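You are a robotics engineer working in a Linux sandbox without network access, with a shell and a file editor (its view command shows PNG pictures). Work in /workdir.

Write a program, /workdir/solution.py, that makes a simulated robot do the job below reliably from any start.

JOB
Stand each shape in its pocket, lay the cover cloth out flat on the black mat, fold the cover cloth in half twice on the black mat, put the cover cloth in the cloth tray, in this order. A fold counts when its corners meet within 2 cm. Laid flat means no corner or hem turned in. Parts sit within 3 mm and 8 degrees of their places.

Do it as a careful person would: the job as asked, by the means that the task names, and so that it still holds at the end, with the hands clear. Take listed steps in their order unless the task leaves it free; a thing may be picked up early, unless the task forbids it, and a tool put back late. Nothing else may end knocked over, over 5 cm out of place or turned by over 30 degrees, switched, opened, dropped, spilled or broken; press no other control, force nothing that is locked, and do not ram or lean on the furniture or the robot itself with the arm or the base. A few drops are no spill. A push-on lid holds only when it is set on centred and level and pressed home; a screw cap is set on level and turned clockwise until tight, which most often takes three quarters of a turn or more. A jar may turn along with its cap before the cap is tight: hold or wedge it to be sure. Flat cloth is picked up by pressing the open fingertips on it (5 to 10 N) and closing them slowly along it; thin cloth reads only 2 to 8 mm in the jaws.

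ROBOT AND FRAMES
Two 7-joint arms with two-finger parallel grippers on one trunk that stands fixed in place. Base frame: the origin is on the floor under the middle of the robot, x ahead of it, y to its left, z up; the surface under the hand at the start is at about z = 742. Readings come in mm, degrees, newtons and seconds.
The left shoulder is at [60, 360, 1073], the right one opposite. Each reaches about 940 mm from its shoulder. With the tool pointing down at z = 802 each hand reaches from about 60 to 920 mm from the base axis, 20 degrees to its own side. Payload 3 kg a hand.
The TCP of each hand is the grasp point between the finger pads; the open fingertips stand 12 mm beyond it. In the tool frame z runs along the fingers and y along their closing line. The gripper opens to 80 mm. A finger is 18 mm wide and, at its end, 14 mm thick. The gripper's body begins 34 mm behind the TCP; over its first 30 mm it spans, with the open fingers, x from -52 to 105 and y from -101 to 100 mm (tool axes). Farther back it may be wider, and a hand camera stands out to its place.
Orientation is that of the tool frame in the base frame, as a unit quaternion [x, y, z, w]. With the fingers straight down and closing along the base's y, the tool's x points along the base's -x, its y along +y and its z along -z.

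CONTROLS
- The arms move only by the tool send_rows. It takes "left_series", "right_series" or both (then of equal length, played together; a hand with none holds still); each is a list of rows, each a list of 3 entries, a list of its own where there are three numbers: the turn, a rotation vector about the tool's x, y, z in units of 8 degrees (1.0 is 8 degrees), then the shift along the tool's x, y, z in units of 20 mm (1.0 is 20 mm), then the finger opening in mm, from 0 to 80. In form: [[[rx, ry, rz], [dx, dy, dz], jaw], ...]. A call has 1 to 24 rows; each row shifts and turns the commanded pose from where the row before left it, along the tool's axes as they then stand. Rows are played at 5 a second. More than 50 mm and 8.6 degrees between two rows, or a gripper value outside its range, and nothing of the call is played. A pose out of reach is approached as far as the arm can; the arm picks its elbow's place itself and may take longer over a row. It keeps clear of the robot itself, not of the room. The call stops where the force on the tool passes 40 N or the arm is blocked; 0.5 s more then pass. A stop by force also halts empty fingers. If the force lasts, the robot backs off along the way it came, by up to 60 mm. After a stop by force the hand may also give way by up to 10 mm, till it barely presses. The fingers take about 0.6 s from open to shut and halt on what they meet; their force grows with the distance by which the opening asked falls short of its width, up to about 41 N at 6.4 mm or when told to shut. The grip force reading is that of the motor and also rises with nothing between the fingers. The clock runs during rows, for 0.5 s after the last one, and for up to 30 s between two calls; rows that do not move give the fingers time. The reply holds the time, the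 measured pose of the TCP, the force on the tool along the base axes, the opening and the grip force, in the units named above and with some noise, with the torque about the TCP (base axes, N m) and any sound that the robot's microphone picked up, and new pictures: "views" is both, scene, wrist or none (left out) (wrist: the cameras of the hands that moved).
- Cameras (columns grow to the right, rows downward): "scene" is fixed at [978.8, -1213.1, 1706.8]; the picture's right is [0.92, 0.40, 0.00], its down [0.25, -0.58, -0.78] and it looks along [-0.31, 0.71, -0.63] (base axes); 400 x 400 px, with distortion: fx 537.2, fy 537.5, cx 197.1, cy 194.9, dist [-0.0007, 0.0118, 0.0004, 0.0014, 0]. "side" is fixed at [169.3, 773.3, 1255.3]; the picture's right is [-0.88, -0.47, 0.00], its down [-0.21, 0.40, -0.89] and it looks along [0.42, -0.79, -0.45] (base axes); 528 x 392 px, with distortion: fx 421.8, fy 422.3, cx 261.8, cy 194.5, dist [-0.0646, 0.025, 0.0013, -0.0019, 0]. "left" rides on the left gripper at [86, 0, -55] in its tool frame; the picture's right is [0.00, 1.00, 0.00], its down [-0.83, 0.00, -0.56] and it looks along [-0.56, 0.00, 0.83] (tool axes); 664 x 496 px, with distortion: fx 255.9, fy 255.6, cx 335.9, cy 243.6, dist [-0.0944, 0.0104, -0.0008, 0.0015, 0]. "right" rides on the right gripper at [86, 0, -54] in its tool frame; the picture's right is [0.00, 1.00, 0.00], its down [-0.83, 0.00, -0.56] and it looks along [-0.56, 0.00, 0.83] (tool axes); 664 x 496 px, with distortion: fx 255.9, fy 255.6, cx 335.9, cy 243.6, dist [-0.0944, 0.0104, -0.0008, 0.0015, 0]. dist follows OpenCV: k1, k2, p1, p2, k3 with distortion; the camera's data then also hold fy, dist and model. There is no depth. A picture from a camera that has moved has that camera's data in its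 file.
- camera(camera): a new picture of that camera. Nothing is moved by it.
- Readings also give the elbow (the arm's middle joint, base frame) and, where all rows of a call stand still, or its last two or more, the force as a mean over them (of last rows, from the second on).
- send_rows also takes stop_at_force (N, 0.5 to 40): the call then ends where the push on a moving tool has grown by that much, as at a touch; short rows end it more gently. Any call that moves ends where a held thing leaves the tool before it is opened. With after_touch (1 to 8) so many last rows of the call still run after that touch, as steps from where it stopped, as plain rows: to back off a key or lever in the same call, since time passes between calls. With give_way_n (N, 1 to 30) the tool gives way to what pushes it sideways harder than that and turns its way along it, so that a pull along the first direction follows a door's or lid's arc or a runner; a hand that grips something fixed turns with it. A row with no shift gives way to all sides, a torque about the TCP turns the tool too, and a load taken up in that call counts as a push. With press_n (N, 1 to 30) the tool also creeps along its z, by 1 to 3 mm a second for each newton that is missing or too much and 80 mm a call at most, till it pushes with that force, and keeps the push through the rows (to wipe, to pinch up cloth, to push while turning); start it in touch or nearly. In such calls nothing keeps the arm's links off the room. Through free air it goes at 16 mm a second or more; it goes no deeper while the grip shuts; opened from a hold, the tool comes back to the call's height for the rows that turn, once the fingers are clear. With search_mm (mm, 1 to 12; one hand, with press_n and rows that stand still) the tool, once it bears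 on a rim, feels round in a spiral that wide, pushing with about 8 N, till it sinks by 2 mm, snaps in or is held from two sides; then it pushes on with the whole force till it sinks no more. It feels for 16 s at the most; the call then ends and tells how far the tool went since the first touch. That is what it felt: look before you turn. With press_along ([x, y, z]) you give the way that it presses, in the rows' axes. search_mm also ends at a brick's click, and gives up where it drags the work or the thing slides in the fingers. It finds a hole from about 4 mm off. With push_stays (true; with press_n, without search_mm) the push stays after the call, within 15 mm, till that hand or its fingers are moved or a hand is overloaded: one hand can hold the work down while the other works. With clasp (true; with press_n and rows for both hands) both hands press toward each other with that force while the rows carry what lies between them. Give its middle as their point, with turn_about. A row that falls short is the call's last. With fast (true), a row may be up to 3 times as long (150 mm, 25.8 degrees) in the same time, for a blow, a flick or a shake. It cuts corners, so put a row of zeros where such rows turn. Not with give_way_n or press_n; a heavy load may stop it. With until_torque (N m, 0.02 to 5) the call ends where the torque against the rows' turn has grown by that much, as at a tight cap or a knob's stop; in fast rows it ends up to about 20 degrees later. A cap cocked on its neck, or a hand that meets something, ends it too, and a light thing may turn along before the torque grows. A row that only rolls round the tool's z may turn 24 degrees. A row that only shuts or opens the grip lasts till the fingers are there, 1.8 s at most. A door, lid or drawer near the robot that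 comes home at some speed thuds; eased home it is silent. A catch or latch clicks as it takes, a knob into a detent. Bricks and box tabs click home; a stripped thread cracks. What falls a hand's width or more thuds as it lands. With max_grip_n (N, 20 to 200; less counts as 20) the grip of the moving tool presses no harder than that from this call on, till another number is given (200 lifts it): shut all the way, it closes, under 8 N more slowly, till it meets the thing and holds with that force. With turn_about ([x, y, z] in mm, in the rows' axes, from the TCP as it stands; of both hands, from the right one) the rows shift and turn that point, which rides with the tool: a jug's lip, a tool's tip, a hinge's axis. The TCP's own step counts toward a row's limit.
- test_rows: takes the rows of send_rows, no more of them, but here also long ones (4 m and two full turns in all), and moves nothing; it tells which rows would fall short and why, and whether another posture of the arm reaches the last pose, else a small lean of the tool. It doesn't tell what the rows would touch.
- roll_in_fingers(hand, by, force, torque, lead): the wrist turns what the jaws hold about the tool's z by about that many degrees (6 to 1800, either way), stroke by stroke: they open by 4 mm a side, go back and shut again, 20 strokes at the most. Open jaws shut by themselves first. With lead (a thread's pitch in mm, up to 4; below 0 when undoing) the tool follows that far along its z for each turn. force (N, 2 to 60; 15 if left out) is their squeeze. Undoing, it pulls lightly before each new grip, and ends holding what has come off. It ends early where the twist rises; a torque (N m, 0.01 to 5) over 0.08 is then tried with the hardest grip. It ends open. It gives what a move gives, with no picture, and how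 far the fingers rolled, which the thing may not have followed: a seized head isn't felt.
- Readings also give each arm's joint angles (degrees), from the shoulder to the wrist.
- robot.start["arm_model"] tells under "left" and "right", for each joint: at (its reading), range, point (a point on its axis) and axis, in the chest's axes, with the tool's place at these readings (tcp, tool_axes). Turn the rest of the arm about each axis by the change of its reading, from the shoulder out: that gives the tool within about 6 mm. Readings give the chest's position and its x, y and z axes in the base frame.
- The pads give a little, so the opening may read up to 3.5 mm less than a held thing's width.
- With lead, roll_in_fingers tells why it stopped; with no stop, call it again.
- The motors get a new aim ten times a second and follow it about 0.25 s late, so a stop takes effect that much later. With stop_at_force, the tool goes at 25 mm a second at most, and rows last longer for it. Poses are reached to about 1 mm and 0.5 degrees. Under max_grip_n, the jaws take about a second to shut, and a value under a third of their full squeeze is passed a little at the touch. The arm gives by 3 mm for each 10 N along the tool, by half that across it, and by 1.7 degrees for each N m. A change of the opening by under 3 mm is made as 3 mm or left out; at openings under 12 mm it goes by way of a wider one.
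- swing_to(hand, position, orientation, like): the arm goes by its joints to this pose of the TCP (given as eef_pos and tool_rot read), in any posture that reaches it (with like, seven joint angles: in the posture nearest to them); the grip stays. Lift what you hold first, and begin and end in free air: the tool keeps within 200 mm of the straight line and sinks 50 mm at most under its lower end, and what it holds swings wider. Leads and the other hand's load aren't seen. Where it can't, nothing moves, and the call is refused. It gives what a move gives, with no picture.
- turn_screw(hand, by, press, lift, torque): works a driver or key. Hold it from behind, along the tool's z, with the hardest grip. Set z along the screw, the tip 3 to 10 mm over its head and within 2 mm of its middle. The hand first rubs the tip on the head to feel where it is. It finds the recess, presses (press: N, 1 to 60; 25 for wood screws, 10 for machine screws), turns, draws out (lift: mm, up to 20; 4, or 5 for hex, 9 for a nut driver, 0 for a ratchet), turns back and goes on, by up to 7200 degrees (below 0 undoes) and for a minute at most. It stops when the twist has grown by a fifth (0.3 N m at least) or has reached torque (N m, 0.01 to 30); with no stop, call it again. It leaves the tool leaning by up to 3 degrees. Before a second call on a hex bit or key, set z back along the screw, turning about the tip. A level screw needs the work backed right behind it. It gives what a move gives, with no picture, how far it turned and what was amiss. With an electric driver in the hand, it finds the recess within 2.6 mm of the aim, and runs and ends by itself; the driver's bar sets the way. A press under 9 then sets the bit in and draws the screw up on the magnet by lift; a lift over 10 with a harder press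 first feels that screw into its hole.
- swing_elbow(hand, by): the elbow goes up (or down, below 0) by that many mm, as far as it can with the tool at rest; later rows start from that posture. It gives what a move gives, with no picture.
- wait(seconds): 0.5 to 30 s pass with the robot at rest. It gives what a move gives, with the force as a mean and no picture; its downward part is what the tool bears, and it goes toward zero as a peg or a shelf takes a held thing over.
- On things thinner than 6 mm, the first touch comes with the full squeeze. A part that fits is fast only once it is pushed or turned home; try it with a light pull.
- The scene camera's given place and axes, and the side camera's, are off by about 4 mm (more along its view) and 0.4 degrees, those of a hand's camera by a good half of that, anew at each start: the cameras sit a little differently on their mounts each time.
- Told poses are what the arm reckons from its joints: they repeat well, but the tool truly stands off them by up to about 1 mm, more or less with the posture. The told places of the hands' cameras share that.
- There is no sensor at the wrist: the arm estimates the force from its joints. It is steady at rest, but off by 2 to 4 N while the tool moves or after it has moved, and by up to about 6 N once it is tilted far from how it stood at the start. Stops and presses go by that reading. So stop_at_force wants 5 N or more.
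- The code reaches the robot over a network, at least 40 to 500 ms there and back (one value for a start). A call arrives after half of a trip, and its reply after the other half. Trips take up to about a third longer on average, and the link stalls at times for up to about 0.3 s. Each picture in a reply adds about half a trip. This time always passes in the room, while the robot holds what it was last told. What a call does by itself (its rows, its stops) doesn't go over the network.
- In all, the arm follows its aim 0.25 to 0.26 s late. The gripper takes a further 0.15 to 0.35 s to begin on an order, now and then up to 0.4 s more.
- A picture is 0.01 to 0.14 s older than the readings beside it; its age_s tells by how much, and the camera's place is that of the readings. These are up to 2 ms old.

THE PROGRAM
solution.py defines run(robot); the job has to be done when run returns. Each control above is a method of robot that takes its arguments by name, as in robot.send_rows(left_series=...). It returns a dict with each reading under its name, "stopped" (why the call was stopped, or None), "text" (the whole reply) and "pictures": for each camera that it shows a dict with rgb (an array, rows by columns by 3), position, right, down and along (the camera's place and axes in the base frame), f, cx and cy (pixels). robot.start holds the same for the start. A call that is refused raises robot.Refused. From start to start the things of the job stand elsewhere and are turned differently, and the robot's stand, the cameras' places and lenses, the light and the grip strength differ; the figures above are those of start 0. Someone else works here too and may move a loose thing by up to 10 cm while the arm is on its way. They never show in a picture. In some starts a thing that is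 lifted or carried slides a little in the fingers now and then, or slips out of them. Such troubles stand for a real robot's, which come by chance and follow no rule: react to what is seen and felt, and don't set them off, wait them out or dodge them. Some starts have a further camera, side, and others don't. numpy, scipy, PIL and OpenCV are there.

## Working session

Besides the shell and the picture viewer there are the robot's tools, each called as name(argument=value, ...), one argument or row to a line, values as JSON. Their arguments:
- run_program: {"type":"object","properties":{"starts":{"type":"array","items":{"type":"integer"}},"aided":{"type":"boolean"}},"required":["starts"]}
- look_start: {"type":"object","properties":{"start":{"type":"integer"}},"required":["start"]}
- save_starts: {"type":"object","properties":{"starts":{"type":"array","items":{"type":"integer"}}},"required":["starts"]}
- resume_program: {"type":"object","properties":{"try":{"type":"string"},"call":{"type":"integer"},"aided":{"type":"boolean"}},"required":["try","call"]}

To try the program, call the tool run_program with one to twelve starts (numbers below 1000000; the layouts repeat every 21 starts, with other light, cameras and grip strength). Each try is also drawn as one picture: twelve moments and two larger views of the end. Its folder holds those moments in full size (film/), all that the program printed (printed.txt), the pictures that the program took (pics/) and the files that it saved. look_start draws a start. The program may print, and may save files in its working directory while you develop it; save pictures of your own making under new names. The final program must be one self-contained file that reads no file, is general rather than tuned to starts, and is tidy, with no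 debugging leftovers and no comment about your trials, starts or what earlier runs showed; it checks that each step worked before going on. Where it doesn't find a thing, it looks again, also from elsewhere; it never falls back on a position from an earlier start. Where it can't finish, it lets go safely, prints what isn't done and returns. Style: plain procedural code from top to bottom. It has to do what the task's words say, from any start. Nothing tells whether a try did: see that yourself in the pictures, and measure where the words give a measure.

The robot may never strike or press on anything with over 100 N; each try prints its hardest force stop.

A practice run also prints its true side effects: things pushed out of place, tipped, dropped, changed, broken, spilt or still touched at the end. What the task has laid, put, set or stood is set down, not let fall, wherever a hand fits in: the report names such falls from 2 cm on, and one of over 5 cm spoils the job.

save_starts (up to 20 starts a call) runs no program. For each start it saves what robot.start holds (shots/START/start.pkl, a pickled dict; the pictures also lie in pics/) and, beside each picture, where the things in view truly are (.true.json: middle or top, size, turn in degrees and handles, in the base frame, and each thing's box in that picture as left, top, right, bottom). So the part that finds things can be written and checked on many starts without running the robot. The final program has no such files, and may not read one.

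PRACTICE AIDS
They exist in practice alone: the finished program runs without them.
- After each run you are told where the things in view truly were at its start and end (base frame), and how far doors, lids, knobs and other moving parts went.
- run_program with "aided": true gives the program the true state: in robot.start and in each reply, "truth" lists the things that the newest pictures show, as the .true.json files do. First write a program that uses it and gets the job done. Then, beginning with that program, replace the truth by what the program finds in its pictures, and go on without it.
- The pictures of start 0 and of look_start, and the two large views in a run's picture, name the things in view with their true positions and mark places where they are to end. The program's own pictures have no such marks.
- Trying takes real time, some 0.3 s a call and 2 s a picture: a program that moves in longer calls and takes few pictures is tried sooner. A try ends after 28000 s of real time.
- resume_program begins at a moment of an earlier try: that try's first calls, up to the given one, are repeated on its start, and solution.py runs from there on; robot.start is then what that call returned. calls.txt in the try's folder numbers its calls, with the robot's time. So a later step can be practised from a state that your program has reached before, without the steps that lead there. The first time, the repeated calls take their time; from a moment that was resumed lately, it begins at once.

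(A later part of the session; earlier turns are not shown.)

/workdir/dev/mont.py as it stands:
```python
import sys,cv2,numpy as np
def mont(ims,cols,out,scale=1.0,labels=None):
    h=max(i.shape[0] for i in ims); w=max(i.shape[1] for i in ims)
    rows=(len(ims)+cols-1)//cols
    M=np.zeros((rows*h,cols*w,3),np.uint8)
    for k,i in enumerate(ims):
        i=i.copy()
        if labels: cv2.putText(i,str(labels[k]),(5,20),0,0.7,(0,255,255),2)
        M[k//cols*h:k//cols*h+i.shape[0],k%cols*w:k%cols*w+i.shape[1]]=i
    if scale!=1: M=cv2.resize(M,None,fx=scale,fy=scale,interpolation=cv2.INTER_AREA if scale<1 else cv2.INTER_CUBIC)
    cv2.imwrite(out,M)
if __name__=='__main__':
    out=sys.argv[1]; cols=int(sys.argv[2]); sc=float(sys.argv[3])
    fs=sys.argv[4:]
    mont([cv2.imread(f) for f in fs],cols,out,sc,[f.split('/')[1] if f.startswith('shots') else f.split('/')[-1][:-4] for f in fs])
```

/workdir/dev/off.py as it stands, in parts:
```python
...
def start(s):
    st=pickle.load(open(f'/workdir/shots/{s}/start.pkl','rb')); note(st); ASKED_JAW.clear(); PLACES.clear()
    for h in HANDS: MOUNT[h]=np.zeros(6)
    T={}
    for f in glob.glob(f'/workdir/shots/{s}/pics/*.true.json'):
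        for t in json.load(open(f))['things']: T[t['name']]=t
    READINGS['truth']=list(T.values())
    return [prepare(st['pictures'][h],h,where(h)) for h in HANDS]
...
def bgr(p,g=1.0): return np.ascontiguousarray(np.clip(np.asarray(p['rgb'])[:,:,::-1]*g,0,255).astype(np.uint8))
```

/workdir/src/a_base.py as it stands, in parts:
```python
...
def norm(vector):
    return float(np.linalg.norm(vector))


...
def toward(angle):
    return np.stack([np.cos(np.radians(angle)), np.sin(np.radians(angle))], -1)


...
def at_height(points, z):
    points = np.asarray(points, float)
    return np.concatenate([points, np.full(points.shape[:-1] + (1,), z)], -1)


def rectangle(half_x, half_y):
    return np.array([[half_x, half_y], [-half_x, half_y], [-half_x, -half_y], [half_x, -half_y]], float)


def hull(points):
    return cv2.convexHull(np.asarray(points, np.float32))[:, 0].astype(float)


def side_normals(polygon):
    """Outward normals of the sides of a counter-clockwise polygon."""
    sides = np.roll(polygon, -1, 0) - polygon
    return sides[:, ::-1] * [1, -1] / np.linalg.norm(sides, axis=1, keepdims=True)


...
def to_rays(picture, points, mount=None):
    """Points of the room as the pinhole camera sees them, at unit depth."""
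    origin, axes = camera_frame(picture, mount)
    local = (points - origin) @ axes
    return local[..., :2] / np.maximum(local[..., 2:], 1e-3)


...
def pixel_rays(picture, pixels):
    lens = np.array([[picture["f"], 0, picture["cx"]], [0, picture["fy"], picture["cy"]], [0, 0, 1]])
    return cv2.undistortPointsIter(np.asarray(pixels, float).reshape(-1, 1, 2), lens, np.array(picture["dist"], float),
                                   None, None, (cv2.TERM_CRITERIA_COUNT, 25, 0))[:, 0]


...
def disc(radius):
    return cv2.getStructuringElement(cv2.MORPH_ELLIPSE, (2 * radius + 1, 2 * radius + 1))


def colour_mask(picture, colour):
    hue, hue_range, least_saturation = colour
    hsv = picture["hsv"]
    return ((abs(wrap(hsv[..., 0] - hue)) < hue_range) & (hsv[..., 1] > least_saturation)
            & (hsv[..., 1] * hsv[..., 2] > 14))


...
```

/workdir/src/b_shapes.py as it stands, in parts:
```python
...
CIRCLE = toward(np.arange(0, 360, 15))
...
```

```bash
cd /workdir && cat src/b_shapes.py src/z_main.py dev/build.sh dev/off.py
```

```text
# ---------------------------------------------------------------- finding the board and the shapes

BOARD = rectangle(124, 62)
BOARD_TOP = 760.0
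POCKET_FLOOR = 745.0
POCKET_PLAY = 2.0
UPRIGHT_REACH = 782.0       # from the shoulder, with the fingers straight down
CIRCLE = toward(np.arange(0, 360, 15))

# Outlines lie as they do in the board. A colour is a hue, its range and the least saturation.
# A shape looks the same after a turn by its period; grips are the headings along which fingers may close.
SHAPES = {
    "square": dict(outline=rectangle(14, 14), height=45, colour=(4, 11, 0.6),
                   pocket=(-93, 31), period=90, grips=(0,)),
    "thick cylinder": dict(outline=20 * CIRCLE, height=36, colour=(222, 20, 0.5),
                           pocket=(-31, 31), period=15, grips=(0,)),
    "hexagon": dict(outline=19 * CIRCLE[::4], height=42, colour=(47, 11, 0.72),
                    pocket=(31, 31), period=60, grips=(90,)),
    "triangle": dict(outline=22 * CIRCLE[6::8], height=40, colour=(120, 20, 0.62),
                     pocket=(93, 31), period=120, grips=(90,)),
    "thin cylinder": dict(outline=12 * CIRCLE, height=50, colour=(24, 9, 0.72),
                          pocket=(-93, -31), period=15, grips=(0,)),
    "slab": dict(outline=rectangle(9, 22), height=36, colour=(300, 24, 0.45),
                 pocket=(-31, -31), period=180, grips=(0, 90)),
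    "diamond": dict(outline=CIRCLE[::6] * [14, 23], height=40, colour=(340, 14, 0.35),
                    pocket=(31, -31), period=180, grips=(31.3, -31.3)),
    "oval": dict(outline=CIRCLE * [13.5, 22], height=38, colour=(180, 17, 0.6),
                 pocket=(93, -31), period=180, grips=(0,)),
}


def pocket_place(name, board):
    return np.append(placed(SHAPES[name]["pocket"], board), board[2])


def board_edges():
    """Points on the rims of the board and its pockets, with normals that point to the lighter side."""
    points, normals = along_sides(BOARD, 8)
    for shape in SHAPES.values():
        rim, out = along_sides(shape["outline"], 6)
        points = np.vstack([points, rim + POCKET_PLAY * out + shape["pocket"]])
        normals = np.vstack([normals, out])
    return points, normals


def fit_board(picture, board):
    """Draws a guess of the board's place onto the edges in view. Also gives the share of them that fit."""
    points, normals = board_edges()
    board = np.array(board, float)
    tinted = (picture["hsv"][..., 1] > 0.45) & (picture["hsv"][..., 1] * picture["hsv"][..., 2] > 18)
    for search in (8, 5, 3, 2):
        offsets = np.arange(-search - 2, search + 2.1, 0.5)
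        probes = at_height(placed(points[:, None] + normals[:, None] * offsets[:, None], board), BOARD_TOP)
        grey = cv2.GaussianBlur(sample(picture, picture["grey"], probes), (5, 1), 1.0)
        rise = grey[:, 6:-2] - grey[:, 2:-6]
        on_rim = (abs(points) >= BOARD[0]).any(1)
        rise[on_rim] = abs(rise[on_rim])
        found, strength = peak_offsets(rise, offsets[4:-4])
        ways, arms = placed(normals, (0, 0, board[2])), placed(points, (0, 0, board[2]))
        wall_shows = ((picture["position"][:2] - arms - board[:2]) * ways).sum(1) * np.where(on_rim, 1, -1) > 0
        in_view = (sample(picture, picture["free"] * ~tinted, probes).min(1) > 0.5) & ~(wall_shows & on_rim)
        good = in_view & (strength > 0.07 * grey.mean(1) + 1) & (abs(found) < search - 0.3)
        if good.sum() < 20:
            return board, 0.0
        levers = np.column_stack([ways, np.radians(arms[:, 0] * ways[:, 1] - arms[:, 1] * ways[:, 0])])
        change = np.zeros(3)
        for _ in range(5):
            weights = good * np.where(wall_shows, 0.4, 1) / np.hypot(1, (found - levers @ change) / (search / 5))
            change = np.linalg.lstsq(levers * weights[:, None], found * weights, rcond=None)[0]
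        board += change
    return board, float((good & (abs(found - levers @ change) < 1)).sum() / max(in_view.sum(), 50))


def locate_board(picture):
    """Searches a picture for eight pockets, each either dark or filled by its own shape."""
    cell = 3.0
    grid = floor_grid((250, -150), (1120, 650), cell, BOARD_TOP)
    grey = cv2.medianBlur(sample(picture, np.where(picture["free"], picture["grey"], 255), grid), 3)
    grey[grey == 0] = 255
    filled = cv2.morphologyEx(grey, cv2.MORPH_CLOSE, disc(9))
    dark = (grey < 0.75 * filled) & (filled < 0.55 * np.percentile(picture["grey"], 85))
    signs = []
    for shape in SHAPES.values():
        top = at_height(grid[..., :2], POCKET_FLOOR + shape["height"])
        sign = np.maximum(dark, sample(picture, colour_mask(picture, shape["colour"]), top))
        signs.append(cv2.GaussianBlur(sign, (0, 0), 2.5) - cv2.GaussianBlur(sign, (0, 0), 9))
    guesses = []
    for yaw in range(0, 360, 4):
        score = 0
        for name, sign in zip(SHAPES, signs):
            row, column = pocket_place(name, (0, 0, yaw))[:2] / cell
            score = score + cv2.warpAffine(sign, np.array([[1, 0, -column], [0, 1, -row]]), sign.shape[::-1])
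        guesses.append((score.max(), *grid[np.unravel_index(score.argmax(), score.shape)][:2], yaw))
    _, x, y, yaw = max(guesses)
    return max((fit_board(picture, (x, y, yaw + flip)) for flip in (0, 180)), key=lambda fit: fit[1])


def body(name, side=None):
    """A shape's corners above the middle of its foot, standing or else lying on the side that faces that heading."""
    shape = SHAPES[name]
    corners = np.vstack([at_height(shape["outline"], 0), at_height(shape["outline"], shape["height"])])
    if side is None:
        return corners
    down, across = corners[:, :2] @ toward(side), corners[:, :2] @ toward(side + 90)
    return np.column_stack([corners[:, 2] - shape["height"] / 2, across, down.max() - down])


def blobs(picture, name):
    """Patches of a shape's colour: how far each extends in all directions, and where nothing hides its edge."""
    mask = cv2.morphologyEx(colour_mask(picture, SHAPES[name]["colour"]).astype(np.uint8), cv2.MORPH_OPEN, disc(1))
    others = np.any([colour_mask(picture, SHAPES[other]["colour"]) for other in SHAPES if other != name], 0)
    others = cv2.morphologyEx(others.astype(np.uint8), cv2.MORPH_OPEN, disc(2))
    hidden = cv2.dilate(others, disc(4)) | (picture["free"] == 0)
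    found = []
    for contour in cv2.findContours(mask, cv2.RETR_EXTERNAL, cv2.CHAIN_APPROX_NONE)[0]:
        if cv2.contourArea(contour) > 120:
            pixels = contour[:, 0]
            rays = pixel_rays(picture, pixels)
            columns, rows = pixels[(rays @ CIRCLE.T).argmax(0)].T
            found.append(dict(middle=rays.mean(0), extent=(rays @ CIRCLE.T).max(0), sure=hidden[rows, columns] == 0))
    return found


def outline_misfit(picture, blob, corners):
    """By how many mm the outline of these corners passes the patch, in each direction."""
    misfit = (to_rays(picture, corners) @ CIRCLE.T).max(0) - blob["extent"]
    misfit *= (corners.mean(0) - picture["position"]) @ np.array(picture["along"])
    return np.where(blob["sure"] | (misfit < 0), misfit, 0.05 * misfit)


def resting_misfit(guess, picture, blob, corners):
    """Guess holds a place and how much the patch's edge is swollen by blur."""
    corners = np.column_stack([placed(corners[:, :2], guess), corners[:, 2]])
    return np.append(outline_misfit(picture, blob, corners) + guess[3] * blob["sure"], 3 * guess[3])


def fit_resting(picture, blob, corners, yaws):
    """The place at which these corners best match a patch, and the misfit left."""
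    middle = onto_plane(picture, blob["middle"], corners[:, 2].mean())
    fits = [least_squares(resting_misfit, [*middle, yaw, 0], args=(picture, blob, corners), max_nfev=15) for yaw in yaws]
    best = min(fits, key=lambda fit: fit.cost)
    return best.x[:3], float(np.sqrt(2 * best.cost / max(blob["sure"].sum(), 1)) + 2 * (1 - blob["sure"].mean()) ** 2)


def find_shape(picture, name):
    """Where a shape is and how it rests, with the misfit of that reading; None if it isn't seen."""
    shape, board = SHAPES[name], PLACES["board"]
    readings = []
    for blob in blobs(picture, name):
        middle = onto_plane(picture, blob["middle"], BOARD_TOP + 5)
        depth = (at_height(middle, BOARD_TOP) - picture["position"]) @ np.array(picture["along"])
        size = (blob["extent"] + np.roll(blob["extent"], len(CIRCLE) // 2)).max() * depth
        if not (20 < size < 110 and 200 < middle[0] < 1100 and -250 < middle[1] < 680):
            continue
        pocket = pocket_place(name, board)
        if norm(middle - pocket[:2]) < 30:
            corners = body(name) + [0, 0, POCKET_FLOOR]
            corners[:, 2] = np.maximum(corners[:, 2], BOARD_TOP)
            place, misfit = fit_resting(picture, blob, corners, [pocket[2]])
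            if norm(place[:2] - pocket[:2]) < 6:
                readings.append(dict(place=pocket, misfit=misfit - 0.3, foot=POCKET_FLOOR, side=None, seated=True))
        foot = MAT_Z if abs(middle - PLACES["mat"]).max() < MAT_HALF else TABLE_Z
        if gap_between(placed(BOARD, board), middle + CIRCLE) < 0:
            foot = BOARD_TOP
        place, misfit = fit_resting(picture, blob, body(name) + [0, 0, foot], range(5, shape["period"], 40))
        readings.append(dict(place=place, misfit=misfit, foot=foot, side=None, seated=False))
    return min((reading for reading in readings if reading["misfit"] < 3), key=lambda r: r["misfit"], default=None)


def survey(robot):
    """Finds the board and the shapes, looking from further places as long as one is missing or in doubt."""
    stand_aside(robot, "right")
    edge = PLACES["mat"][1] + MAT_HALF
    views = [(700, 170, 980, 0), (520, 200, 1000, -15), (400, 280, 980, -15), (620, 370, 980, -10),
             (560, 10, 980, -15), (780, 250, 930, 5), (330, 80, 980, -20)]
    pictures, boards = [], []
    for x, y, z, lean in views:
        travel(robot, "left", pose((x, edge + y), z, 0, (lean, 0), 80))
        pictures.append(look(robot, "left"))
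        boards.append(locate_board(pictures[-1]))
        board, share = max(boards, key=lambda fit: fit[1])
        log('BOARD', boards[-1], truth('shape board').get('centre'), truth('shape board').get('yaw'))  #D
        if share < 0.45:
            continue
        board_seen(board)
        for name in SHAPES:
            readings = filter(None, (find_shape(picture, name) for picture in pictures))
            PLACES[name] = min(readings, key=lambda reading: reading["misfit"], default=None)
        if all(PLACES[name] and PLACES[name]["misfit"] < 1.1 for name in SHAPES):
            break
    if share < 0.45:
        raise Trouble("the board is not to be seen")
    for name in SHAPES: log('SHAPE', name, PLACES[name], true_shape(name))  #D


def true_shape(name):  #D
    t = next((t for t in READINGS.get('truth') or [] if name[:6] in t['name']), {})  #D
    return [t.get(k) for k in ('centre', 'yaw', 'tilt', 'foot_top_z')]  #D
def board_seen(board):
    """Notes the board's place. If it has shifted without being dragged, it now belongs where it was put."""
    home = PLACES.setdefault("board home", board)
    before = PLACES.get("board", board)
    if norm((board - before)[:2]) > 20:
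        PLACES["board home"] = home + board - before
        log('BOARD JUMP', before, board)  #D
    PLACES["board"] = board


def footprint(name):
    shape = PLACES[name]
    place = pocket_place(name, PLACES["board"]) if shape["seated"] else shape["place"]
    return placed(hull(body(name, shape["side"])[:, :2]), place)


def seated_shapes():
    return [name for name in SHAPES if PLACES.get(name) and PLACES[name]["seated"]]


def loose_shapes():
    return [name for name in SHAPES if PLACES.get(name) and not PLACES[name]["seated"]]


# ---------------------------------------------------------------- handling the shapes

GRIP_DEPTH = 4.0            # of the grasp point under a shape's top


def grip_span(name, closing):
    """A shape's width along a heading of its own, and the middle of that width."""
    extent = SHAPES[name]["outline"] @ toward(closing)
    return np.ptp(extent), toward(closing) * (extent.max() + extent.min()) / 2


def grip_pose(name, place, foot, grip, jaw=np.nan):
    """A grip is a closing heading on the shape and the side (90 or -90) that the camera faces."""
    closing, facing = grip
    spot = placed(grip_span(name, closing)[1], place)
    middle = easy_yaw("left", spot)
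    yaw = middle + wrap(place[2] + closing + facing - middle)
    return pose(spot, foot + SHAPES[name]["height"] - GRIP_DEPTH, yaw, jaw=jaw)


def grip_merit(name, place, grip):
    """Mostly the room that the fingers have, less a little for a wrist turned far."""
    target = grip_pose(name, place, TABLE_Z, grip)
    twist = abs(target[3] - easy_yaw("left", target))
    if twist > 145 or norm(target[:2] - shoulder("left")[:2]) > UPRIGHT_REACH + 12:
        return -np.inf
    obstacles = [footprint(other) for other in SHAPES if other != name and PLACES[other]]
    obstacles = [outline for outline in obstacles if norm(outline.mean(0) - target[:2]) < 100]
    if gap_between(placed(BOARD, PLACES["board"]), target[:2] + CIRCLE) > 0:
        obstacles.append(placed(BOARD, PLACES["board"]))
    half = grip_span(name, grip[0])[0] / 2
    fingers = [placed(rectangle(10, 8) + [0, side * (half + 8)], (*target[:2], target[3])) for side in (-1, 1)]
    room = min([gap_between(finger, outline) for finger in fingers for outline in obstacles] + [12])
    return room - twist / 60


def best_grip(name, place, like):
    """The best of the grips that hold the shape just as the given one does."""
    grips = [(like[0] + turn, like[1]) for turn in range(0, 360, SHAPES[name]["period"])]
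    return max((grip_merit(name, place, grip), grip) for grip in grips)


def plan_transfer(name, goal):
    """The merit of the best way to move a shape to a place, with its grips at the start and at the goal."""
    plans = []
    for like in itertools.product(SHAPES[name]["grips"], (90, -90)):
        (first, take), (second, leave) = best_grip(name, PLACES[name]["place"], like), best_grip(name, goal, like)
        plans.append((min(first, second + 3) + 0.2 * (first + second), take, leave))
    return max(plans)


def holds_shape(name, grip):
    return -5 < opening("left") - grip_span(name, grip[0])[0] < 3


def take_shape(robot, name, grip):
    """Grips a standing shape, after a close look at it."""
    shape = PLACES[name]
    jaw = grip_span(name, grip[0])[0] + float(np.clip(grip_merit(name, shape["place"], grip) + 3, 7, 14))
    travel(robot, "left", shifted(grip_pose(name, shape["place"], shape["foot"], grip), z=845, jaw=jaw))
    close = find_shape(look(robot, "left"), name)
    log('CLOSE', name, close, true_shape(name))  #D
    if not close or close["side"] is not None or norm((close["place"] - shape["place"])[:2]) > 10:
        raise Trouble(f"the {name} is not where it was seen")
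    turn = wrap(close["place"][2] - shape["place"][2], SHAPES[name]["period"])
    target = grip_pose(name, (*close["place"][:2], shape["place"][2] + turn), close["foot"], grip, jaw)
    go(robot, {"left": shifted(target, z=815)})
    go(robot, {"left": target}, step=10, stop_at_force=12)
    hold_still(robot, ["left"], [0])
    if not holds_shape(name, grip):
        raise Trouble(f"the {name} is not rightly in the fingers")


def held_misfit(guess, picture, blob, name, grip):
    """Guess holds the shape's shift and turn in the tool's axes, and the swelling of the patch's edge."""
    axes, foot = held_frame(name, grip, picture["tool"], guess)
    misfit = outline_misfit(picture, blob, body(name) @ axes.T + foot) + guess[6] * blob["sure"]
    return np.append(misfit, guess / [30, 1, 5, 1, 15, 8, 1])


def held_frame(name, grip, tool, slide):
    """The axes and the foot's middle of a shape in the hand, which has slid by so much."""
    ideal = grip_pose(name, (0, 0, 0), 0, grip)
    axes = tool_axes(tool) @ Rotation.from_rotvec(slide[3:6], degrees=True).as_matrix() @ tool_axes(ideal).T
    return axes, tool[:3] + tool_axes(tool) @ slide[:3] - axes @ ideal[:3]


def slide_in_hand(picture, name, grip):
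    """How far the held shape sits off its ideal place between the fingers."""
    fits = [least_squares(held_misfit, np.zeros(7), args=(picture, blob, name, grip), loss="soft_l1", f_scale=0.5)
            for blob in blobs(dict(picture, free=np.ones_like(picture["free"])), name)
            if norm(blob["middle"] - to_rays(picture, picture["tool"][:3])) < 0.35]
    if not fits or not holds_shape(name, grip):
        raise Trouble(f"the {name} has left the fingers")
    best = min(fits, key=lambda fit: fit.cost)
    log('HELD', name, grip, best.x, 'cost %.1f' % best.cost, 'est foot', held_frame(name, grip, picture['tool'], best.x)[1], true_shape(name))  #D
    return best.x[:6]


def setting_pose(name, place, foot, grip, slide):
    """The pose at which a shape that has slid in the hand stands upright at a place."""
    ideal = grip_pose(name, place, foot, grip)
    target = pose(ideal, ideal[2], ideal[3] + slide[5], toward(ideal[3]) * slide[4])
    target[:3] -= tool_axes(target) @ slide[:3]
    return target


def let_go(robot, by=7):
    hold_still(robot, ["left"], [min(opening("left") + by, 80)] * 2)
    go(robot, {"left": shifted(where("left"), z=850)})


def seat_shape(robot, name, grip):
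    """Carries the held shape to its pocket and lowers it to the pocket's floor."""
    above = shifted(grip_pose(name, pocket_place(name, PLACES["board"]), POCKET_FLOOR, grip), z=855)
    travel(robot, "left", above)
    for attempt in range(3):
        picture = look(robot, "left")
        slide = slide_in_hand(picture, name, grip)
        board, share = fit_board(picture, PLACES["board"])
        log('BOARD', board, share, truth('shape board').get('centre'), truth('shape board').get('yaw'))  #D
        if share < 0.4:
            raise Trouble("the board is not where it was seen")
        board_seen(board)
        target = setting_pose(name, pocket_place(name, board), POCKET_FLOOR, grip, slide)
        over_rim = shifted(target, up=BOARD_TOP - POCKET_FLOOR + 7)
        go(robot, {"left": [shifted(target, z=845), over_rim]})
        move(robot, {"left": [shifted(over_rim, up=-1), shifted(target, up=-3)]}, step=5, stop_at_force=7)
        if where("left")[2] > target[2] + 6 and attempt > 0:
            hold_still(robot, ["left"], [0] * 3, press_n=8, search_mm=5)
        log('SEAT', name, attempt, where('left') - target)  #D
        if where("left")[2] < target[2] + 6 and holds_shape(name, grip):
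            PLACES[name].update(seated=True, foot=POCKET_FLOOR)
            return
        go(robot, {"left": shifted(where("left"), z=855)})
    raise Trouble(f"the {name} does not go into its pocket")


def free_spot(name, near, keep_out=()):
    """A place with room round it, close to the given one and amid things known to stand on the table."""
    mat = PLACES["mat"] + rectangle(MAT_HALF, MAT_HALF)
    things = [placed(BOARD, PLACES["board"]), mat] + [footprint(other) for other in loose_shapes() if other != name]
    PLACES["table"] = hull(np.vstack(things + [footprint(name), PLACES.get("table", mat)]))
    merits = []
    for spot in floor_grid((300, 0), (800, 560), 15.0, 0)[..., :2].reshape(-1, 2):
        if (cv2.pointPolygonTest(PLACES["table"].astype(np.float32), tuple(spot), True) > 10
                and norm(spot - shoulder("left")[:2]) < 680):
            room = min(gap_between(spot + 24 * CIRCLE[::3], outline) for outline in things + list(keep_out))
            merits.append((min(room, 40) - norm(spot - near[:2]) / 25, *spot))
    return np.array(max(merits)[1:])


def park_shape(robot, name, grip, keep_out=()):
    """Stands the held shape on a free part of the table."""
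    spot = free_spot(name, PLACES[name]["place"], keep_out)
    yaw = easy_yaw("left", spot) + np.clip(where("left")[3] - easy_yaw("left", spot), -120, 120)
    place = np.append(spot, yaw - sum(grip))
    travel(robot, "left", shifted(grip_pose(name, place, TABLE_Z, grip), z=855))
    target = setting_pose(name, place, TABLE_Z, grip, slide_in_hand(look(robot, "left"), name, grip))
    go(robot, {"left": shifted(target, up=15)}, step=25)
    move(robot, {"left": shifted(target, up=-8)}, step=5, stop_at_force=6)
    let_go(robot)
    PLACES[name].update(place=place, foot=TABLE_Z)


def transfer_shape(robot, name, keep_out=None):
    """Moves a shape into its pocket, or else out of the given area."""
    goal = pocket_place(name, PLACES["board"]) if keep_out is None else PLACES[name]["place"]
    merit, take, leave = plan_transfer(name, goal)
    log('TRANSFER', name, merit, take, leave, 'park' if keep_out is not None else '')  #D
    if merit == -np.inf:
        raise Trouble(f"the {name} is out of reach")
    take_shape(robot, name, take)
    if keep_out is not None:
        park_shape(robot, name, take, [keep_out])
        return
    try:
        seat_shape(robot, name, leave)
    except Trouble:
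        if holds_shape(name, take):
            park_shape(robot, name, take)
        raise
    let_go(robot)


def pocket_distance(name, board):
    return norm(pocket_place(name, board)[:2] - shoulder("left")[:2])


def drag_board(robot, goal):
    """Slides the board to a place, holding it by a shape that already stands in it."""
    board = PLACES["board"]
    goal = np.append(goal[:2], board[2] + wrap(goal[2] - board[2]))
    way = unit((goal - board)[:2])
    handles = []
    for name in seated_shapes():
        arm = pocket_place(name, board)[:2] - board[:2]
        round_shape = SHAPES[name]["period"] < 30
        for closing, turn, facing in itertools.product(SHAPES[name]["grips"], range(0, 360, SHAPES[name]["period"]), (90, -90)):
            grip = (closing + turn, facing)
            merit = min(grip_merit(name, pocket_place(name, place), grip) for place in (board, (board + goal) / 2, goal))
            merit -= abs(arm @ toward(heading(way) + 90)) / 15 + (30 - arm @ way / 5) * round_shape + 5 * (name == "oval")
            handles.append((merit, name, grip))
    merit, name, grip = max(handles, default=(-np.inf, None, None))
    log('DRAG', board, goal, merit, name, grip)  #D
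    if merit == -np.inf:
        raise Trouble("the board cannot be got hold of")
    jaw = grip_span(name, grip[0])[0] + 9
    travel(robot, "left", shifted(grip_pose(name, pocket_place(name, board), POCKET_FLOOR, grip), z=850, jaw=jaw))
    seen, share = fit_board(look(robot, "left"), board)
    if share < 0.4:
        raise Trouble("the board is not where it was seen")
    start = grip_pose(name, pocket_place(name, seen), POCKET_FLOOR, grip)
    go(robot, {"left": shifted(start, z=815)})
    go(robot, {"left": shifted(start, z=BOARD_TOP + 19)}, step=10, stop_at_force=12)
    hold_still(robot, ["left"], [0])
    if not holds_shape(name, grip):
        raise Trouble(f"the {name} is not rightly in the fingers")
    end = grip_pose(name, pocket_place(name, goal), POCKET_FLOOR, grip)
    move(robot, {"left": shifted(end, z=where("left")[2])}, step=8, stop_at_force=20)
    PLACES["board"] = goal + np.append((where("left") - end)[:2], where("left")[3] - end[3])
    let_go(robot)
    board, share = locate_board(look(robot, "left"))
    log('BOARD dragged', board, share, truth('shape board').get('centre'), truth('shape board').get('yaw'))  #D
    if share < 0.4:
        raise Trouble("the board is not where it was dragged")
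    PLACES["board"] = board


def mat_overlap(outline):
    return max(0.0, 8 - gap_between(outline, PLACES["mat"] + rectangle(MAT_HALF, MAT_HALF)))


def bring_board_nearer(robot):
    """One step toward having all empty pockets within reach: clears the board's way, or drags it."""
    board = PLACES["board"]
    empty = [name for name in SHAPES if name not in seated_shapes()]
    plans = []
    for shift in itertools.product(range(-260, 1, 10), range(-60, 51, 10), (-15, 0, 15)):
        goal = board + shift
        if max(pocket_distance(name, goal) for name in empty) < UPRIGHT_REACH - 8:
            swept = hull(np.vstack([placed(BOARD, board), placed(BOARD, goal)]))
            in_way = [name for name in loose_shapes() if gap_between(footprint(name), swept) < 14]
            cost = norm(shift) + abs(shift[2]) + 30 * len(in_way)
            plans.append((cost + 10 * (mat_overlap(swept) + mat_overlap(placed(BOARD, goal))), shift, in_way, swept))
    if not plans:
        raise Trouble("the board is out of reach")
    _, shift, in_way, swept = min(plans, key=lambda plan: plan[0])
    if in_way:
        name = max(in_way, key=lambda name: plan_transfer(name, PLACES[name]["place"]))
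        transfer_shape(robot, name, keep_out=swept)
    else:
        drag_board(robot, board + shift)


def settle_board(robot):
    """Leaves the board close to where it belongs, and as far off the mat as that allows."""
    home = PLACES["board home"]
    for _ in range(3):
        board = PLACES["board"]
        goals = [home + (x, y, turn) for x, y, turn in itertools.product(range(-36, 37, 6), range(-36, 37, 6), range(-18, 19, 6))
                 if norm((x, y)) <= 37]
        goal = min(goals, key=lambda goal: mat_overlap(placed(BOARD, goal)) + norm(goal - home) / 8)
        if (norm((board - home)[:2]) < 43 and abs(wrap(board[2] - home[2])) < 24
                and mat_overlap(placed(BOARD, board)) < mat_overlap(placed(BOARD, goal)) + 12):
            return
        drag_board(robot, goal)
    raise Trouble("the board is not back in its place")


def stand_shapes(robot):
    """Goes on until a fresh survey shows every shape in its pocket."""
    for _ in range(12):
        try:
            survey(robot)
            if len(seated_shapes()) == len(SHAPES):
                settle_board(robot)
                return
            for _ in range(30):
                if not loose_shapes():
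                    break
                near = [name for name in loose_shapes() if pocket_distance(name, PLACES["board"]) < UPRIGHT_REACH]
                if near:
                    merits = [plan_transfer(name, pocket_place(name, PLACES["board"]))[0] - SHAPES[name]["height"] / 4
                              for name in near]
                    transfer_shape(robot, near[int(np.argmax(merits))])
                else:
                    bring_board_nearer(robot)
        except Trouble as trouble:
            print("Looking again:", trouble)
            log('TROUBLE', trouble)  #D
            if where("left")[2] < 840:
                let_go(robot, by=7 if ASKED_JAW["left"] == 0 else 0)
    raise Trouble("not all shapes are in their pockets with the board in its place")


def run(robot):
    note(robot.start)
    study_mat(robot)
    stand_shapes(robot)
#!/bin/bash
# build.sh [main file] ; with "final" strips the development lines
cd /workdir
if [ "$1" = final ]; then cat src/[a-y]_*.py src/z_main.py | grep -v '#D$' > solution.py
else cat src/[a-y]_*.py ${1:-src/z_main.py} > solution.py; fi
python3 -m py_compile solution.py && wc -l solution.py
import sys,json,glob,pickle,os
sys.path.insert(0,'/workdir/dev')
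os.chdir('/workdir/out')
for f in sorted(glob.glob('/workdir/src/[a-y]_*.py')): exec(compile(open(f).read(),f,'exec'),globals())
from mont import mont
np.set_printoptions(precision=1, suppress=True, linewidth=200)
VERB=[False]
def log(*a):
    if VERB[0]: print(*a)
def start(s):
    st=pickle.load(open(f'/workdir/shots/{s}/start.pkl','rb')); note(st); ASKED_JAW.clear(); PLACES.clear()
    for h in HANDS: MOUNT[h]=np.zeros(6)
    T={}
    for f in glob.glob(f'/workdir/shots/{s}/pics/*.true.json'):
        for t in json.load(open(f))['things']: T[t['name']]=t
    READINGS['truth']=list(T.values())
    return [prepare(st['pictures'][h],h,where(h)) for h in HANDS]
def saved(f):
    pic,h,tool,tr,m,pl=pickle.load(open(f,'rb')); MOUNT.update(m); PLACES.clear(); PLACES.update(pl); READINGS['truth']=tr
    return prepare(pic,h,tool)
def L(run,n): return saved(glob.glob(f'/workdir/runs/{run}*/look{n:03d}.pkl')[0] if not os.path.isdir(f'/workdir/runs/{run}') else f'/workdir/runs/{run}/look{n:03d}.pkl')
def bgr(p,g=1.0): return np.ascontiguousarray(np.clip(np.asarray(p['rgb'])[:,:,::-1]*g,0,255).astype(np.uint8))
```

```bash
cd /workdir && cat dev/t2.py dev/mont.py dev/show.sh; sed -n 1,12p out/summ.txt | cut -c1-400; cat shots/0/pics/*left.true.json | head -c 2500
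```

```text
exec(open('/workdir/dev/off.py').read())
for s in range(0,21):
    P=start(s); t=time.time(); m=locate_mat(P); PLACES['mat']=fit_mounts(P,m); p=P[0]; t1=time.time()
    b,sh=locate_board(p); T=truth('shape board'); PLACES['board']=b; t2=time.time()
    out=''
    for n in SHAPES:
        r=find_shape(p,n); c,y,_,_=true_shape(n)
        out+=' | -' if not r else ' | %.0f %.0f m%.1f'%(norm(r['place'][:2]-c[:2]),wrap(r['place'][2]-y,SHAPES[n]['period']),r['misfit'])
    print(s,PLACES['mat']-truth('black mat')['top'][:2],b[:2]-T['centre'][:2],'%.1f %.2f'%(wrap(b[2]-T['yaw']),sh),out)
print(t1-t,t2-t1,time.time()-t2)
import sys,cv2,numpy as np
def mont(ims,cols,out,scale=1.0,labels=None):
    h=max(i.shape[0] for i in ims); w=max(i.shape[1] for i in ims)
    rows=(len(ims)+cols-1)//cols
    M=np.zeros((rows*h,cols*w,3),np.uint8)
    for k,i in enumerate(ims):
        i=i.copy()
        if labels: cv2.putText(i,str(labels[k]),(5,20),0,0.7,(0,255,255),2)
        M[k//cols*h:k//cols*h+i.shape[0],k%cols*w:k%cols*w+i.shape[1]]=i
    if scale!=1: M=cv2.resize(M,None,fx=scale,fy=scale,interpolation=cv2.INTER_AREA if scale<1 else cv2.INTER_CUBIC)
    cv2.imwrite(out,M)
if __name__=='__main__':
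    out=sys.argv[1]; cols=int(sys.argv[2]); sc=float(sys.argv[3])
    fs=sys.argv[4:]
    mont([cv2.imread(f) for f in fs],cols,out,sc,[f.split('/')[1] if f.startswith('shots') else f.split('/')[-1][:-4] for f in fs])
#!/bin/bash
# usage: show.sh regex cols scale npics
cd /workdir; d=$(ls -d runs/* | tail -1); echo $d $(date +%T); grep -E "$1" $d/log.txt | sed 's/{} out.*//; s/ None //; s/ wall.*//'; python3 dev/mont.py out/m1.png $2 $3 $(ls $d/pics/*.png | grep -v 000_ | tail -$4)
== start 0 ['scene', 'right', 'left', 'side'] [547.3, 204.3, 1063.9] [584.6, -224.0, 1065.7] [0.3, 0.1, 1073.0] [1.0, -0.0004, 0.0] 255.9
   shape board [741.0, 105.0, 751.0] [248.0, 124.0, 20.0] -60.0 1
   square prism [500.0, 380.0, 762.0] [28.0, 28.0, 45.0] 132.0 0
   thick cylinder [572.0, 217.0, 758.0] [40.0, 40.0, 36.0] 169.0 0
   hexagonal prism [534.0, 96.0, 761.0] [38.0, 33.0, 42.0] 65.0 0
   triangular prism [684.0, 389.0, 760.0] [38.0, 33.0, 40.0] 170.0 0
   thin cylinder [472.0, 102.0, 765.0] [24.0, 24.0, 50.0] -111.0 0
   flat slab [515.0, 281.0, 758.0] [18.0, 44.0, 36.0] -95.0 0
   diamond prism [464.0, -1.0, 762.0] [28.0, 46.0, 40.0] -75.0 0
   oval prism [473.0, 220.0, 759.0] [27.0, 44.0, 38.0] 159.0 0
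   cover cloth [594.0, -132.0, 762.0] [[491.0, -52.0, 745.0], [531.0, -189.0, 743.0], [580.0, -170.0, 776.0], [683.0, -46.0, 750.0]] 0.29 814.0
   black mat [630.0, -170.0, 742.0] [436.0, 436.0] -90.0 None
{"time_s": 0.0, "things": [{"name": "shape board", "centre": [741.0, 105.0, 751.0], "size": [248.0, 124.0, 20.0], "yaw": -60.0, "tilt": 1, "foot_top_z": [740.0, 763.0], "box": [208, 195, 359, 304]}, {"name": "square prism", "centre": [500.0, 380.0, 762.0], "size": [28.0, 28.0, 45.0], "yaw": 132.0, "tilt": 0, "foot_top_z": [740.0, 785.0], "box": [452, 97, 495, 135]}, {"name": "thick cylinder", "centre": [572.0, 217.0, 758.0], "size": [40.0, 40.0, 36.0], "yaw": 169.0, "tilt": 0, "foot_top_z": [740.0, 776.0], "box": [332, 148, 361, 183]}, {"name": "hexagonal prism", "centre": [534.0, 96.0, 761.0], "size": [38.0, 33.0, 42.0], "yaw": 65.0, "tilt": 0, "foot_top_z": [740.0, 782.0], "box": [238, 121, 273, 157]}, {"name": "triangular prism", "centre": [684.0, 389.0, 760.0], "size": [38.0, 33.0, 40.0], "yaw": 170.0, "tilt": 0, "foot_top_z": [740.0, 780.0], "box": [435, 220, 465, 250]}, {"name": "thin cylinder", "centre": [472.0, 102.0, 765.0], "size": [24.0, 24.0, 50.0], "yaw": -111.0, "tilt": 0, "foot_top_z": [740.0, 790.0], "box": [237, 77, 269, 101]}, {"name": "flat slab", "centre": [515.0, 281.0, 758.0], "size": [18.0, 44.0, 36.0], "yaw": -95.0, "tilt": 0, "foot_top_z": [740.0, 776.0], "box": [384, 103, 410, 144]}, {"name": "diamond prism", "centre": [464.0, -1.0, 762.0], "size": [28.0, 46.0, 40.0], "yaw": -75.0, "tilt": 0, "foot_top_z": [742.0, 782.0], "box": [154, 64, 194, 108]}, {"name": "oval prism", "centre": [473.0, 220.0, 759.0], "size": [27.0, 44.0, 38.0], "yaw": 159.0, "tilt": 0, "foot_top_z": [740.0, 778.0], "box": [334, 74, 370, 102]}, {"name": "cover cloth", "centre":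 [594.0, -132.0, 762.0], "corners": [[716.0, -205.0, 758.0], [683.0, -46.0, 750.0], [491.0, -52.0, 745.0], [482.0, -156.0, 745.0]], "top_z": 814.0, "own_corners": [[491.0, -52.0, 745.0], [531.0, -189.0, 743.0], [580.0, -170.0, 776.0], [683.0, -46.0, 750.0]], "lies_open": 0.29, "box": [61, 92, 198, 258]}, {"name": "black mat", "top": [630.0, -170.0, 742.0], "size": [436.0, 436.0], "yaw": -90.0}, {"name": "cloth tray", "top": [631.0, -571.0, 744.0], "size": [244.0, 244.0], "yaw": -85.0}]}
```

```bash
cd /workdir && python3 - <<'EOF'
import re
a=open('src/a_base.py').read()
a=a.replace('''    return cv2.convexHull(np.asarray(points, np.float32))[:, 0].astype(float)
''','''    points = np.asarray(points, float)
    return points[cv2.convexHull(points.astype(np.float32), returnPoints=False)[:, 0]]


def ring_points(ring, count):
    """So many points, evenly spread along a closed line."""
    ring = np.vstack([ring, ring[:1]])
    way = np.append(0, np.cumsum(np.linalg.norm(np.diff(ring, axis=0), axis=1)))
    stops = np.linspace(0, way[-1], count, endpoint=False)
    return np.column_stack([np.interp(stops, way, values) for values in ring.T])
''')
open('src/a_base.py','w').write(a)
b=open('src/b_shapes.py').read()
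b=b.replace('''    """Patches of a shape's colour: how far each extends in all directions, and where nothing hides its edge."""''','''    """Patches of a shape's colour: the rays to points round each, and whether nothing hides its edge there."""''')
b=b.replace('''            pixels = contour[:, 0]
            rays = pixel_rays(picture, pixels)
            columns, rows = pixels[(rays @ CIRCLE.T).argmax(0)].T
            found.append(dict(middle=rays.mean(0), extent=(rays @ CIRCLE.T).max(0), sure=hidden[rows, columns] == 0))
''','''            pixels = ring_points(hull(contour[:, 0]), 48)
            columns, rows = np.round(pixels).astype(int).T
            rays = pixel_rays(picture, pixels)
            found.append(dict(middle=rays.mean(0), rays=rays, sure=hidden[rows, columns] == 0))
''')
b=b.replace('''    """By how many mm the outline of these corners passes the patch, in each direction."""
    misfit = (to_rays(picture, corners) @ CIRCLE.T).max(0) - blob["extent"]
''','''    """By how many mm the outline of these corners passes the patch, at each point round it."""
    outline = hull(to_rays(picture, corners))
    normals = side_normals(outline)
    misfit = ((outline * normals).sum(1) - blob["rays"] @ normals.T).min(1)
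''')
b=b.replace('''(blob["extent"] + np.roll(blob["extent"], len(CIRCLE) // 2)).max() * depth''','''np.ptp(blob["rays"] @ CIRCLE.T, axis=0).max() * depth''')
b=b.replace('''    return [t.get(k) for k in ('centre', 'yaw', 'tilt', 'foot_top_z')]  #D''','''    if t and name == 'triangle': t = dict(t, centre=(np.append(-5.5 * toward(t['yaw'] + 90), 0) + t['centre']).round(1).tolist())  #D
    return [t.get(k) for k in ('centre', 'yaw', 'tilt', 'foot_top_z')]  #D''')
open('src/b_shapes.py','w').write(b)
EOF
python3 dev/t2.py
```

```text
0 [ 1.1 -0.1] [ 2.3 -0.4] -0.0 0.78  | 2 2 m0.9 | 1 2 m0.7 | 1 -2 m0.6 | 2 1 m1.0 | 2 7 m0.6 | 2 -1 m0.7 | 2 -0 m0.7 | 1 0 m0.7
1 [-0.5 -1.1] [-1.2 -0.7] -0.4 0.88  | 1 -0 m0.7 | 1 7 m1.3 | 0 -0 m0.6 | 4 -2 m1.7 | 1 -1 m0.6 | 1 1 m0.9 | 1 1 m0.8 | 1 1 m0.9
2 [ 1.9 -2.1] [ 2.8 -1.8] 0.3 0.87  | 4 1 m0.8 | 3 5 m0.9 | 4 -0 m0.5 | 4 1 m0.9 | 4 2 m0.6 | 5 -1 m1.1 | 3 -1 m0.5 | 3 0 m0.9
3 [-2.1 -1.3] [-0.9 -1.5] -0.7 0.67  | 4 -5 m1.1 | 1 3 m0.8 | 1 -5 m0.8 | 11 2 m1.3 | 2 -0 m0.5 | 509 -76 m0.0 | 1 1 m0.9 | 1 1 m1.0
4 [1.2 1.2] [1.6 1.7] 0.4 0.81  | 3 2 m0.7 | 2 -4 m0.7 | 2 1 m0.6 | 2 1 m1.2 | 3 1 m0.5 | 2 -1 m0.7 | 2 0 m0.8 | 3 -2 m0.8
5 [ 0.5 -0.9] [-0.3 -0.8] 0.3 0.81  | 1 1 m0.6 | 1 -3 m0.6 | 2 6 m1.1 | 1 0 m0.6 | 1 -4 m0.6 | 2 -0 m0.8 | 1 -1 m0.8 | 1 0 m1.1
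6 [-0.3 -1.5] [ 0.7 -0.8] -0.3 0.80  | 2 -0 m1.0 | 2 -5 m0.7 | 2 -1 m1.4 | 2 -0 m0.9 | 1 -4 m0.6 | 2 1 m1.0 | 4 5 m1.2 | 1 1 m0.8
7 [ 1.2 -1.6] [ 1.9 -0.7] 0.3 0.81  | 2 1 m0.8 | 2 -6 m1.0 | 2 -8 m1.0 | 2 -1 m0.7 | 2 5 m0.7 | 2 1 m1.0 | 2 -2 m0.7 | 2 1 m1.0
8 [-2.9 -1.4] [-4.6 -0.9] 0.1 0.82  | 2 1 m0.5 | 3 1 m0.6 | 4 -5 m0.7 | 3 -0 m0.7 | 3 -5 m0.5 | 4 -0 m1.0 | 2 -0 m0.6 | 3 -0 m0.8
9 [ 0.5 -1.2] [ 0.2 -0.9] 0.3 0.84  | 1 0 m0.8 | 0 1 m0.3 | 2 1 m1.6 | 2 0 m1.1 | 1 3 m0.7 | 1 0 m0.8 | 0 1 m0.8 | 1 -1 m0.8
10 [-1.4  0.9] [ -4.6 -67.2] 179.5 0.16  | 1 1 m0.7 | 2 6 m0.6 | 2 -2 m0.8 | 2 -0 m0.8 | 4 6 m1.0 | 1 -1 m0.9 | 0 5 m1.0 | 2 2 m0.9
11 [-1.6 -2.3] [-1.9 -1.1] 0.2 0.80  | 3 -1 m0.8 | 2 -5 m0.6 | 1 -0 m0.6 | 4 1 m1.3 | 2 -4 m0.6 | 367 79 m1.3 | 2 -1 m0.7 | 1 2 m0.6
12 [ 3.  -2.8] [ 3.6 -2.9] -0.6 0.78  | 7 -7 m1.2 | 5 1 m0.7 | 4 0 m0.6 | 5 -0 m0.7 | 3 -3 m0.7 | 5 -1 m0.9 | 5 1 m0.7 | 4 -1 m0.8
13 [ 1.1 -0.4] [-0.7 -0.5] 0.4 0.87  | 0 -1 m0.5 | 1 4 m0.7 | 1 -2 m0.5 | 1 0 m0.8 | 1 -5 m0.6 | 1 -0 m0.9 | 1 -2 m0.7 | 1 -2 m0.9
14 [-1.5 -1.6] [-1. -2.] 0.2 0.81  | 2 1 m0.7 | 2 7 m0.7 | 5 6 m1.0 | 1 1 m1.2 | 2 -6 m0.9 | 2 -2 m1.0 | 2 -0 m0.6 | 2 1 m0.9
15 [-1.6 -1. ] [-1.4 -1.2] 0.3 0.77  | 1 3 m0.8 | 1 -7 m0.5 | 2 4 m0.8 | 1 0 m1.0 | 0 4 m0.6 | 1 0 m0.9 | 1 -1 m0.8 | 0 -3 m1.0
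16 [-1.7 -2.4] [-1.3 -1.9] 0.0 0.88  | 108 -5 m1.7 | - | 2 -17 m1.4 | 3 -1 m0.8 | - | - | 455 12 m1.3 | 3 -0 m1.0
17 [-2.1 -0.7] [-2.9 -0.7] 0.4 0.78  | 1 2 m1.2 | 1 -2 m0.8 | 2 -1 m0.7 | 2 0 m1.3 | 2 7 m0.7 | 2 0 m1.1 | 2 3 m1.0 | 2 4 m1.3
18 [-2.1  0.3] [-1.9  0.3] -0.0 0.80  | 2 -1 m0.6 | 2 -3 m0.7 | 3 8 m0.9 | 3 0 m0.7 | 3 7 m0.4 | 2 0 m0.5 | 2 1 m0.4 | 2 1 m0.8
19 [-2.2 -1.1] [-2.1  1. ] -0.0 0.70  | 2 -0 m0.8 | 3 2 m0.9 | 3 -9 m1.0 | 3 -1 m0.9 | 4 -5 m0.9 | 1 -1 m1.1 | 3 4 m1.1 | 4 4 m1.0
20 [ 0.7 -1. ] [ 0.9 -0.3] 0.7 0.76  | 1 -5 m1.0 | 0 4 m1.0 | 1 15 m1.6 | 1 -0 m0.8 | 1 -1 m0.6 | 1 -2 m0.9 | 1 1 m1.1 | 0 2 m0.8
0.06466364860534668 0.2617330551147461 0.32489657402038574
```

```bash
cd /workdir && cat > dev/t3.py <<'EOF'
exec(open('/workdir/dev/off.py').read())
ims=[]
S=[3,11,16,20]
for s in S:
    p=start(s)[0]; im=bgr(p)
    for n in SHAPES:
        m=cv2.morphologyEx(colour_mask(p,SHAPES[n]['colour']).astype(np.uint8),cv2.MORPH_OPEN,disc(1))
        for c in cv2.findContours(m,0,1)[0]:
            if cv2.contourArea(c)>120:
                cv2.drawContours(im,[c],-1,(255,255,255),1); cv2.putText(im,n[:5],tuple(c[0,0]),0,0.4,(0,255,0),1)
    ims.append(im)
mont(ims,2,'m1.png',1.2,S)
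EOF
python3 dev/t3.py
```

```text
(no output)
```

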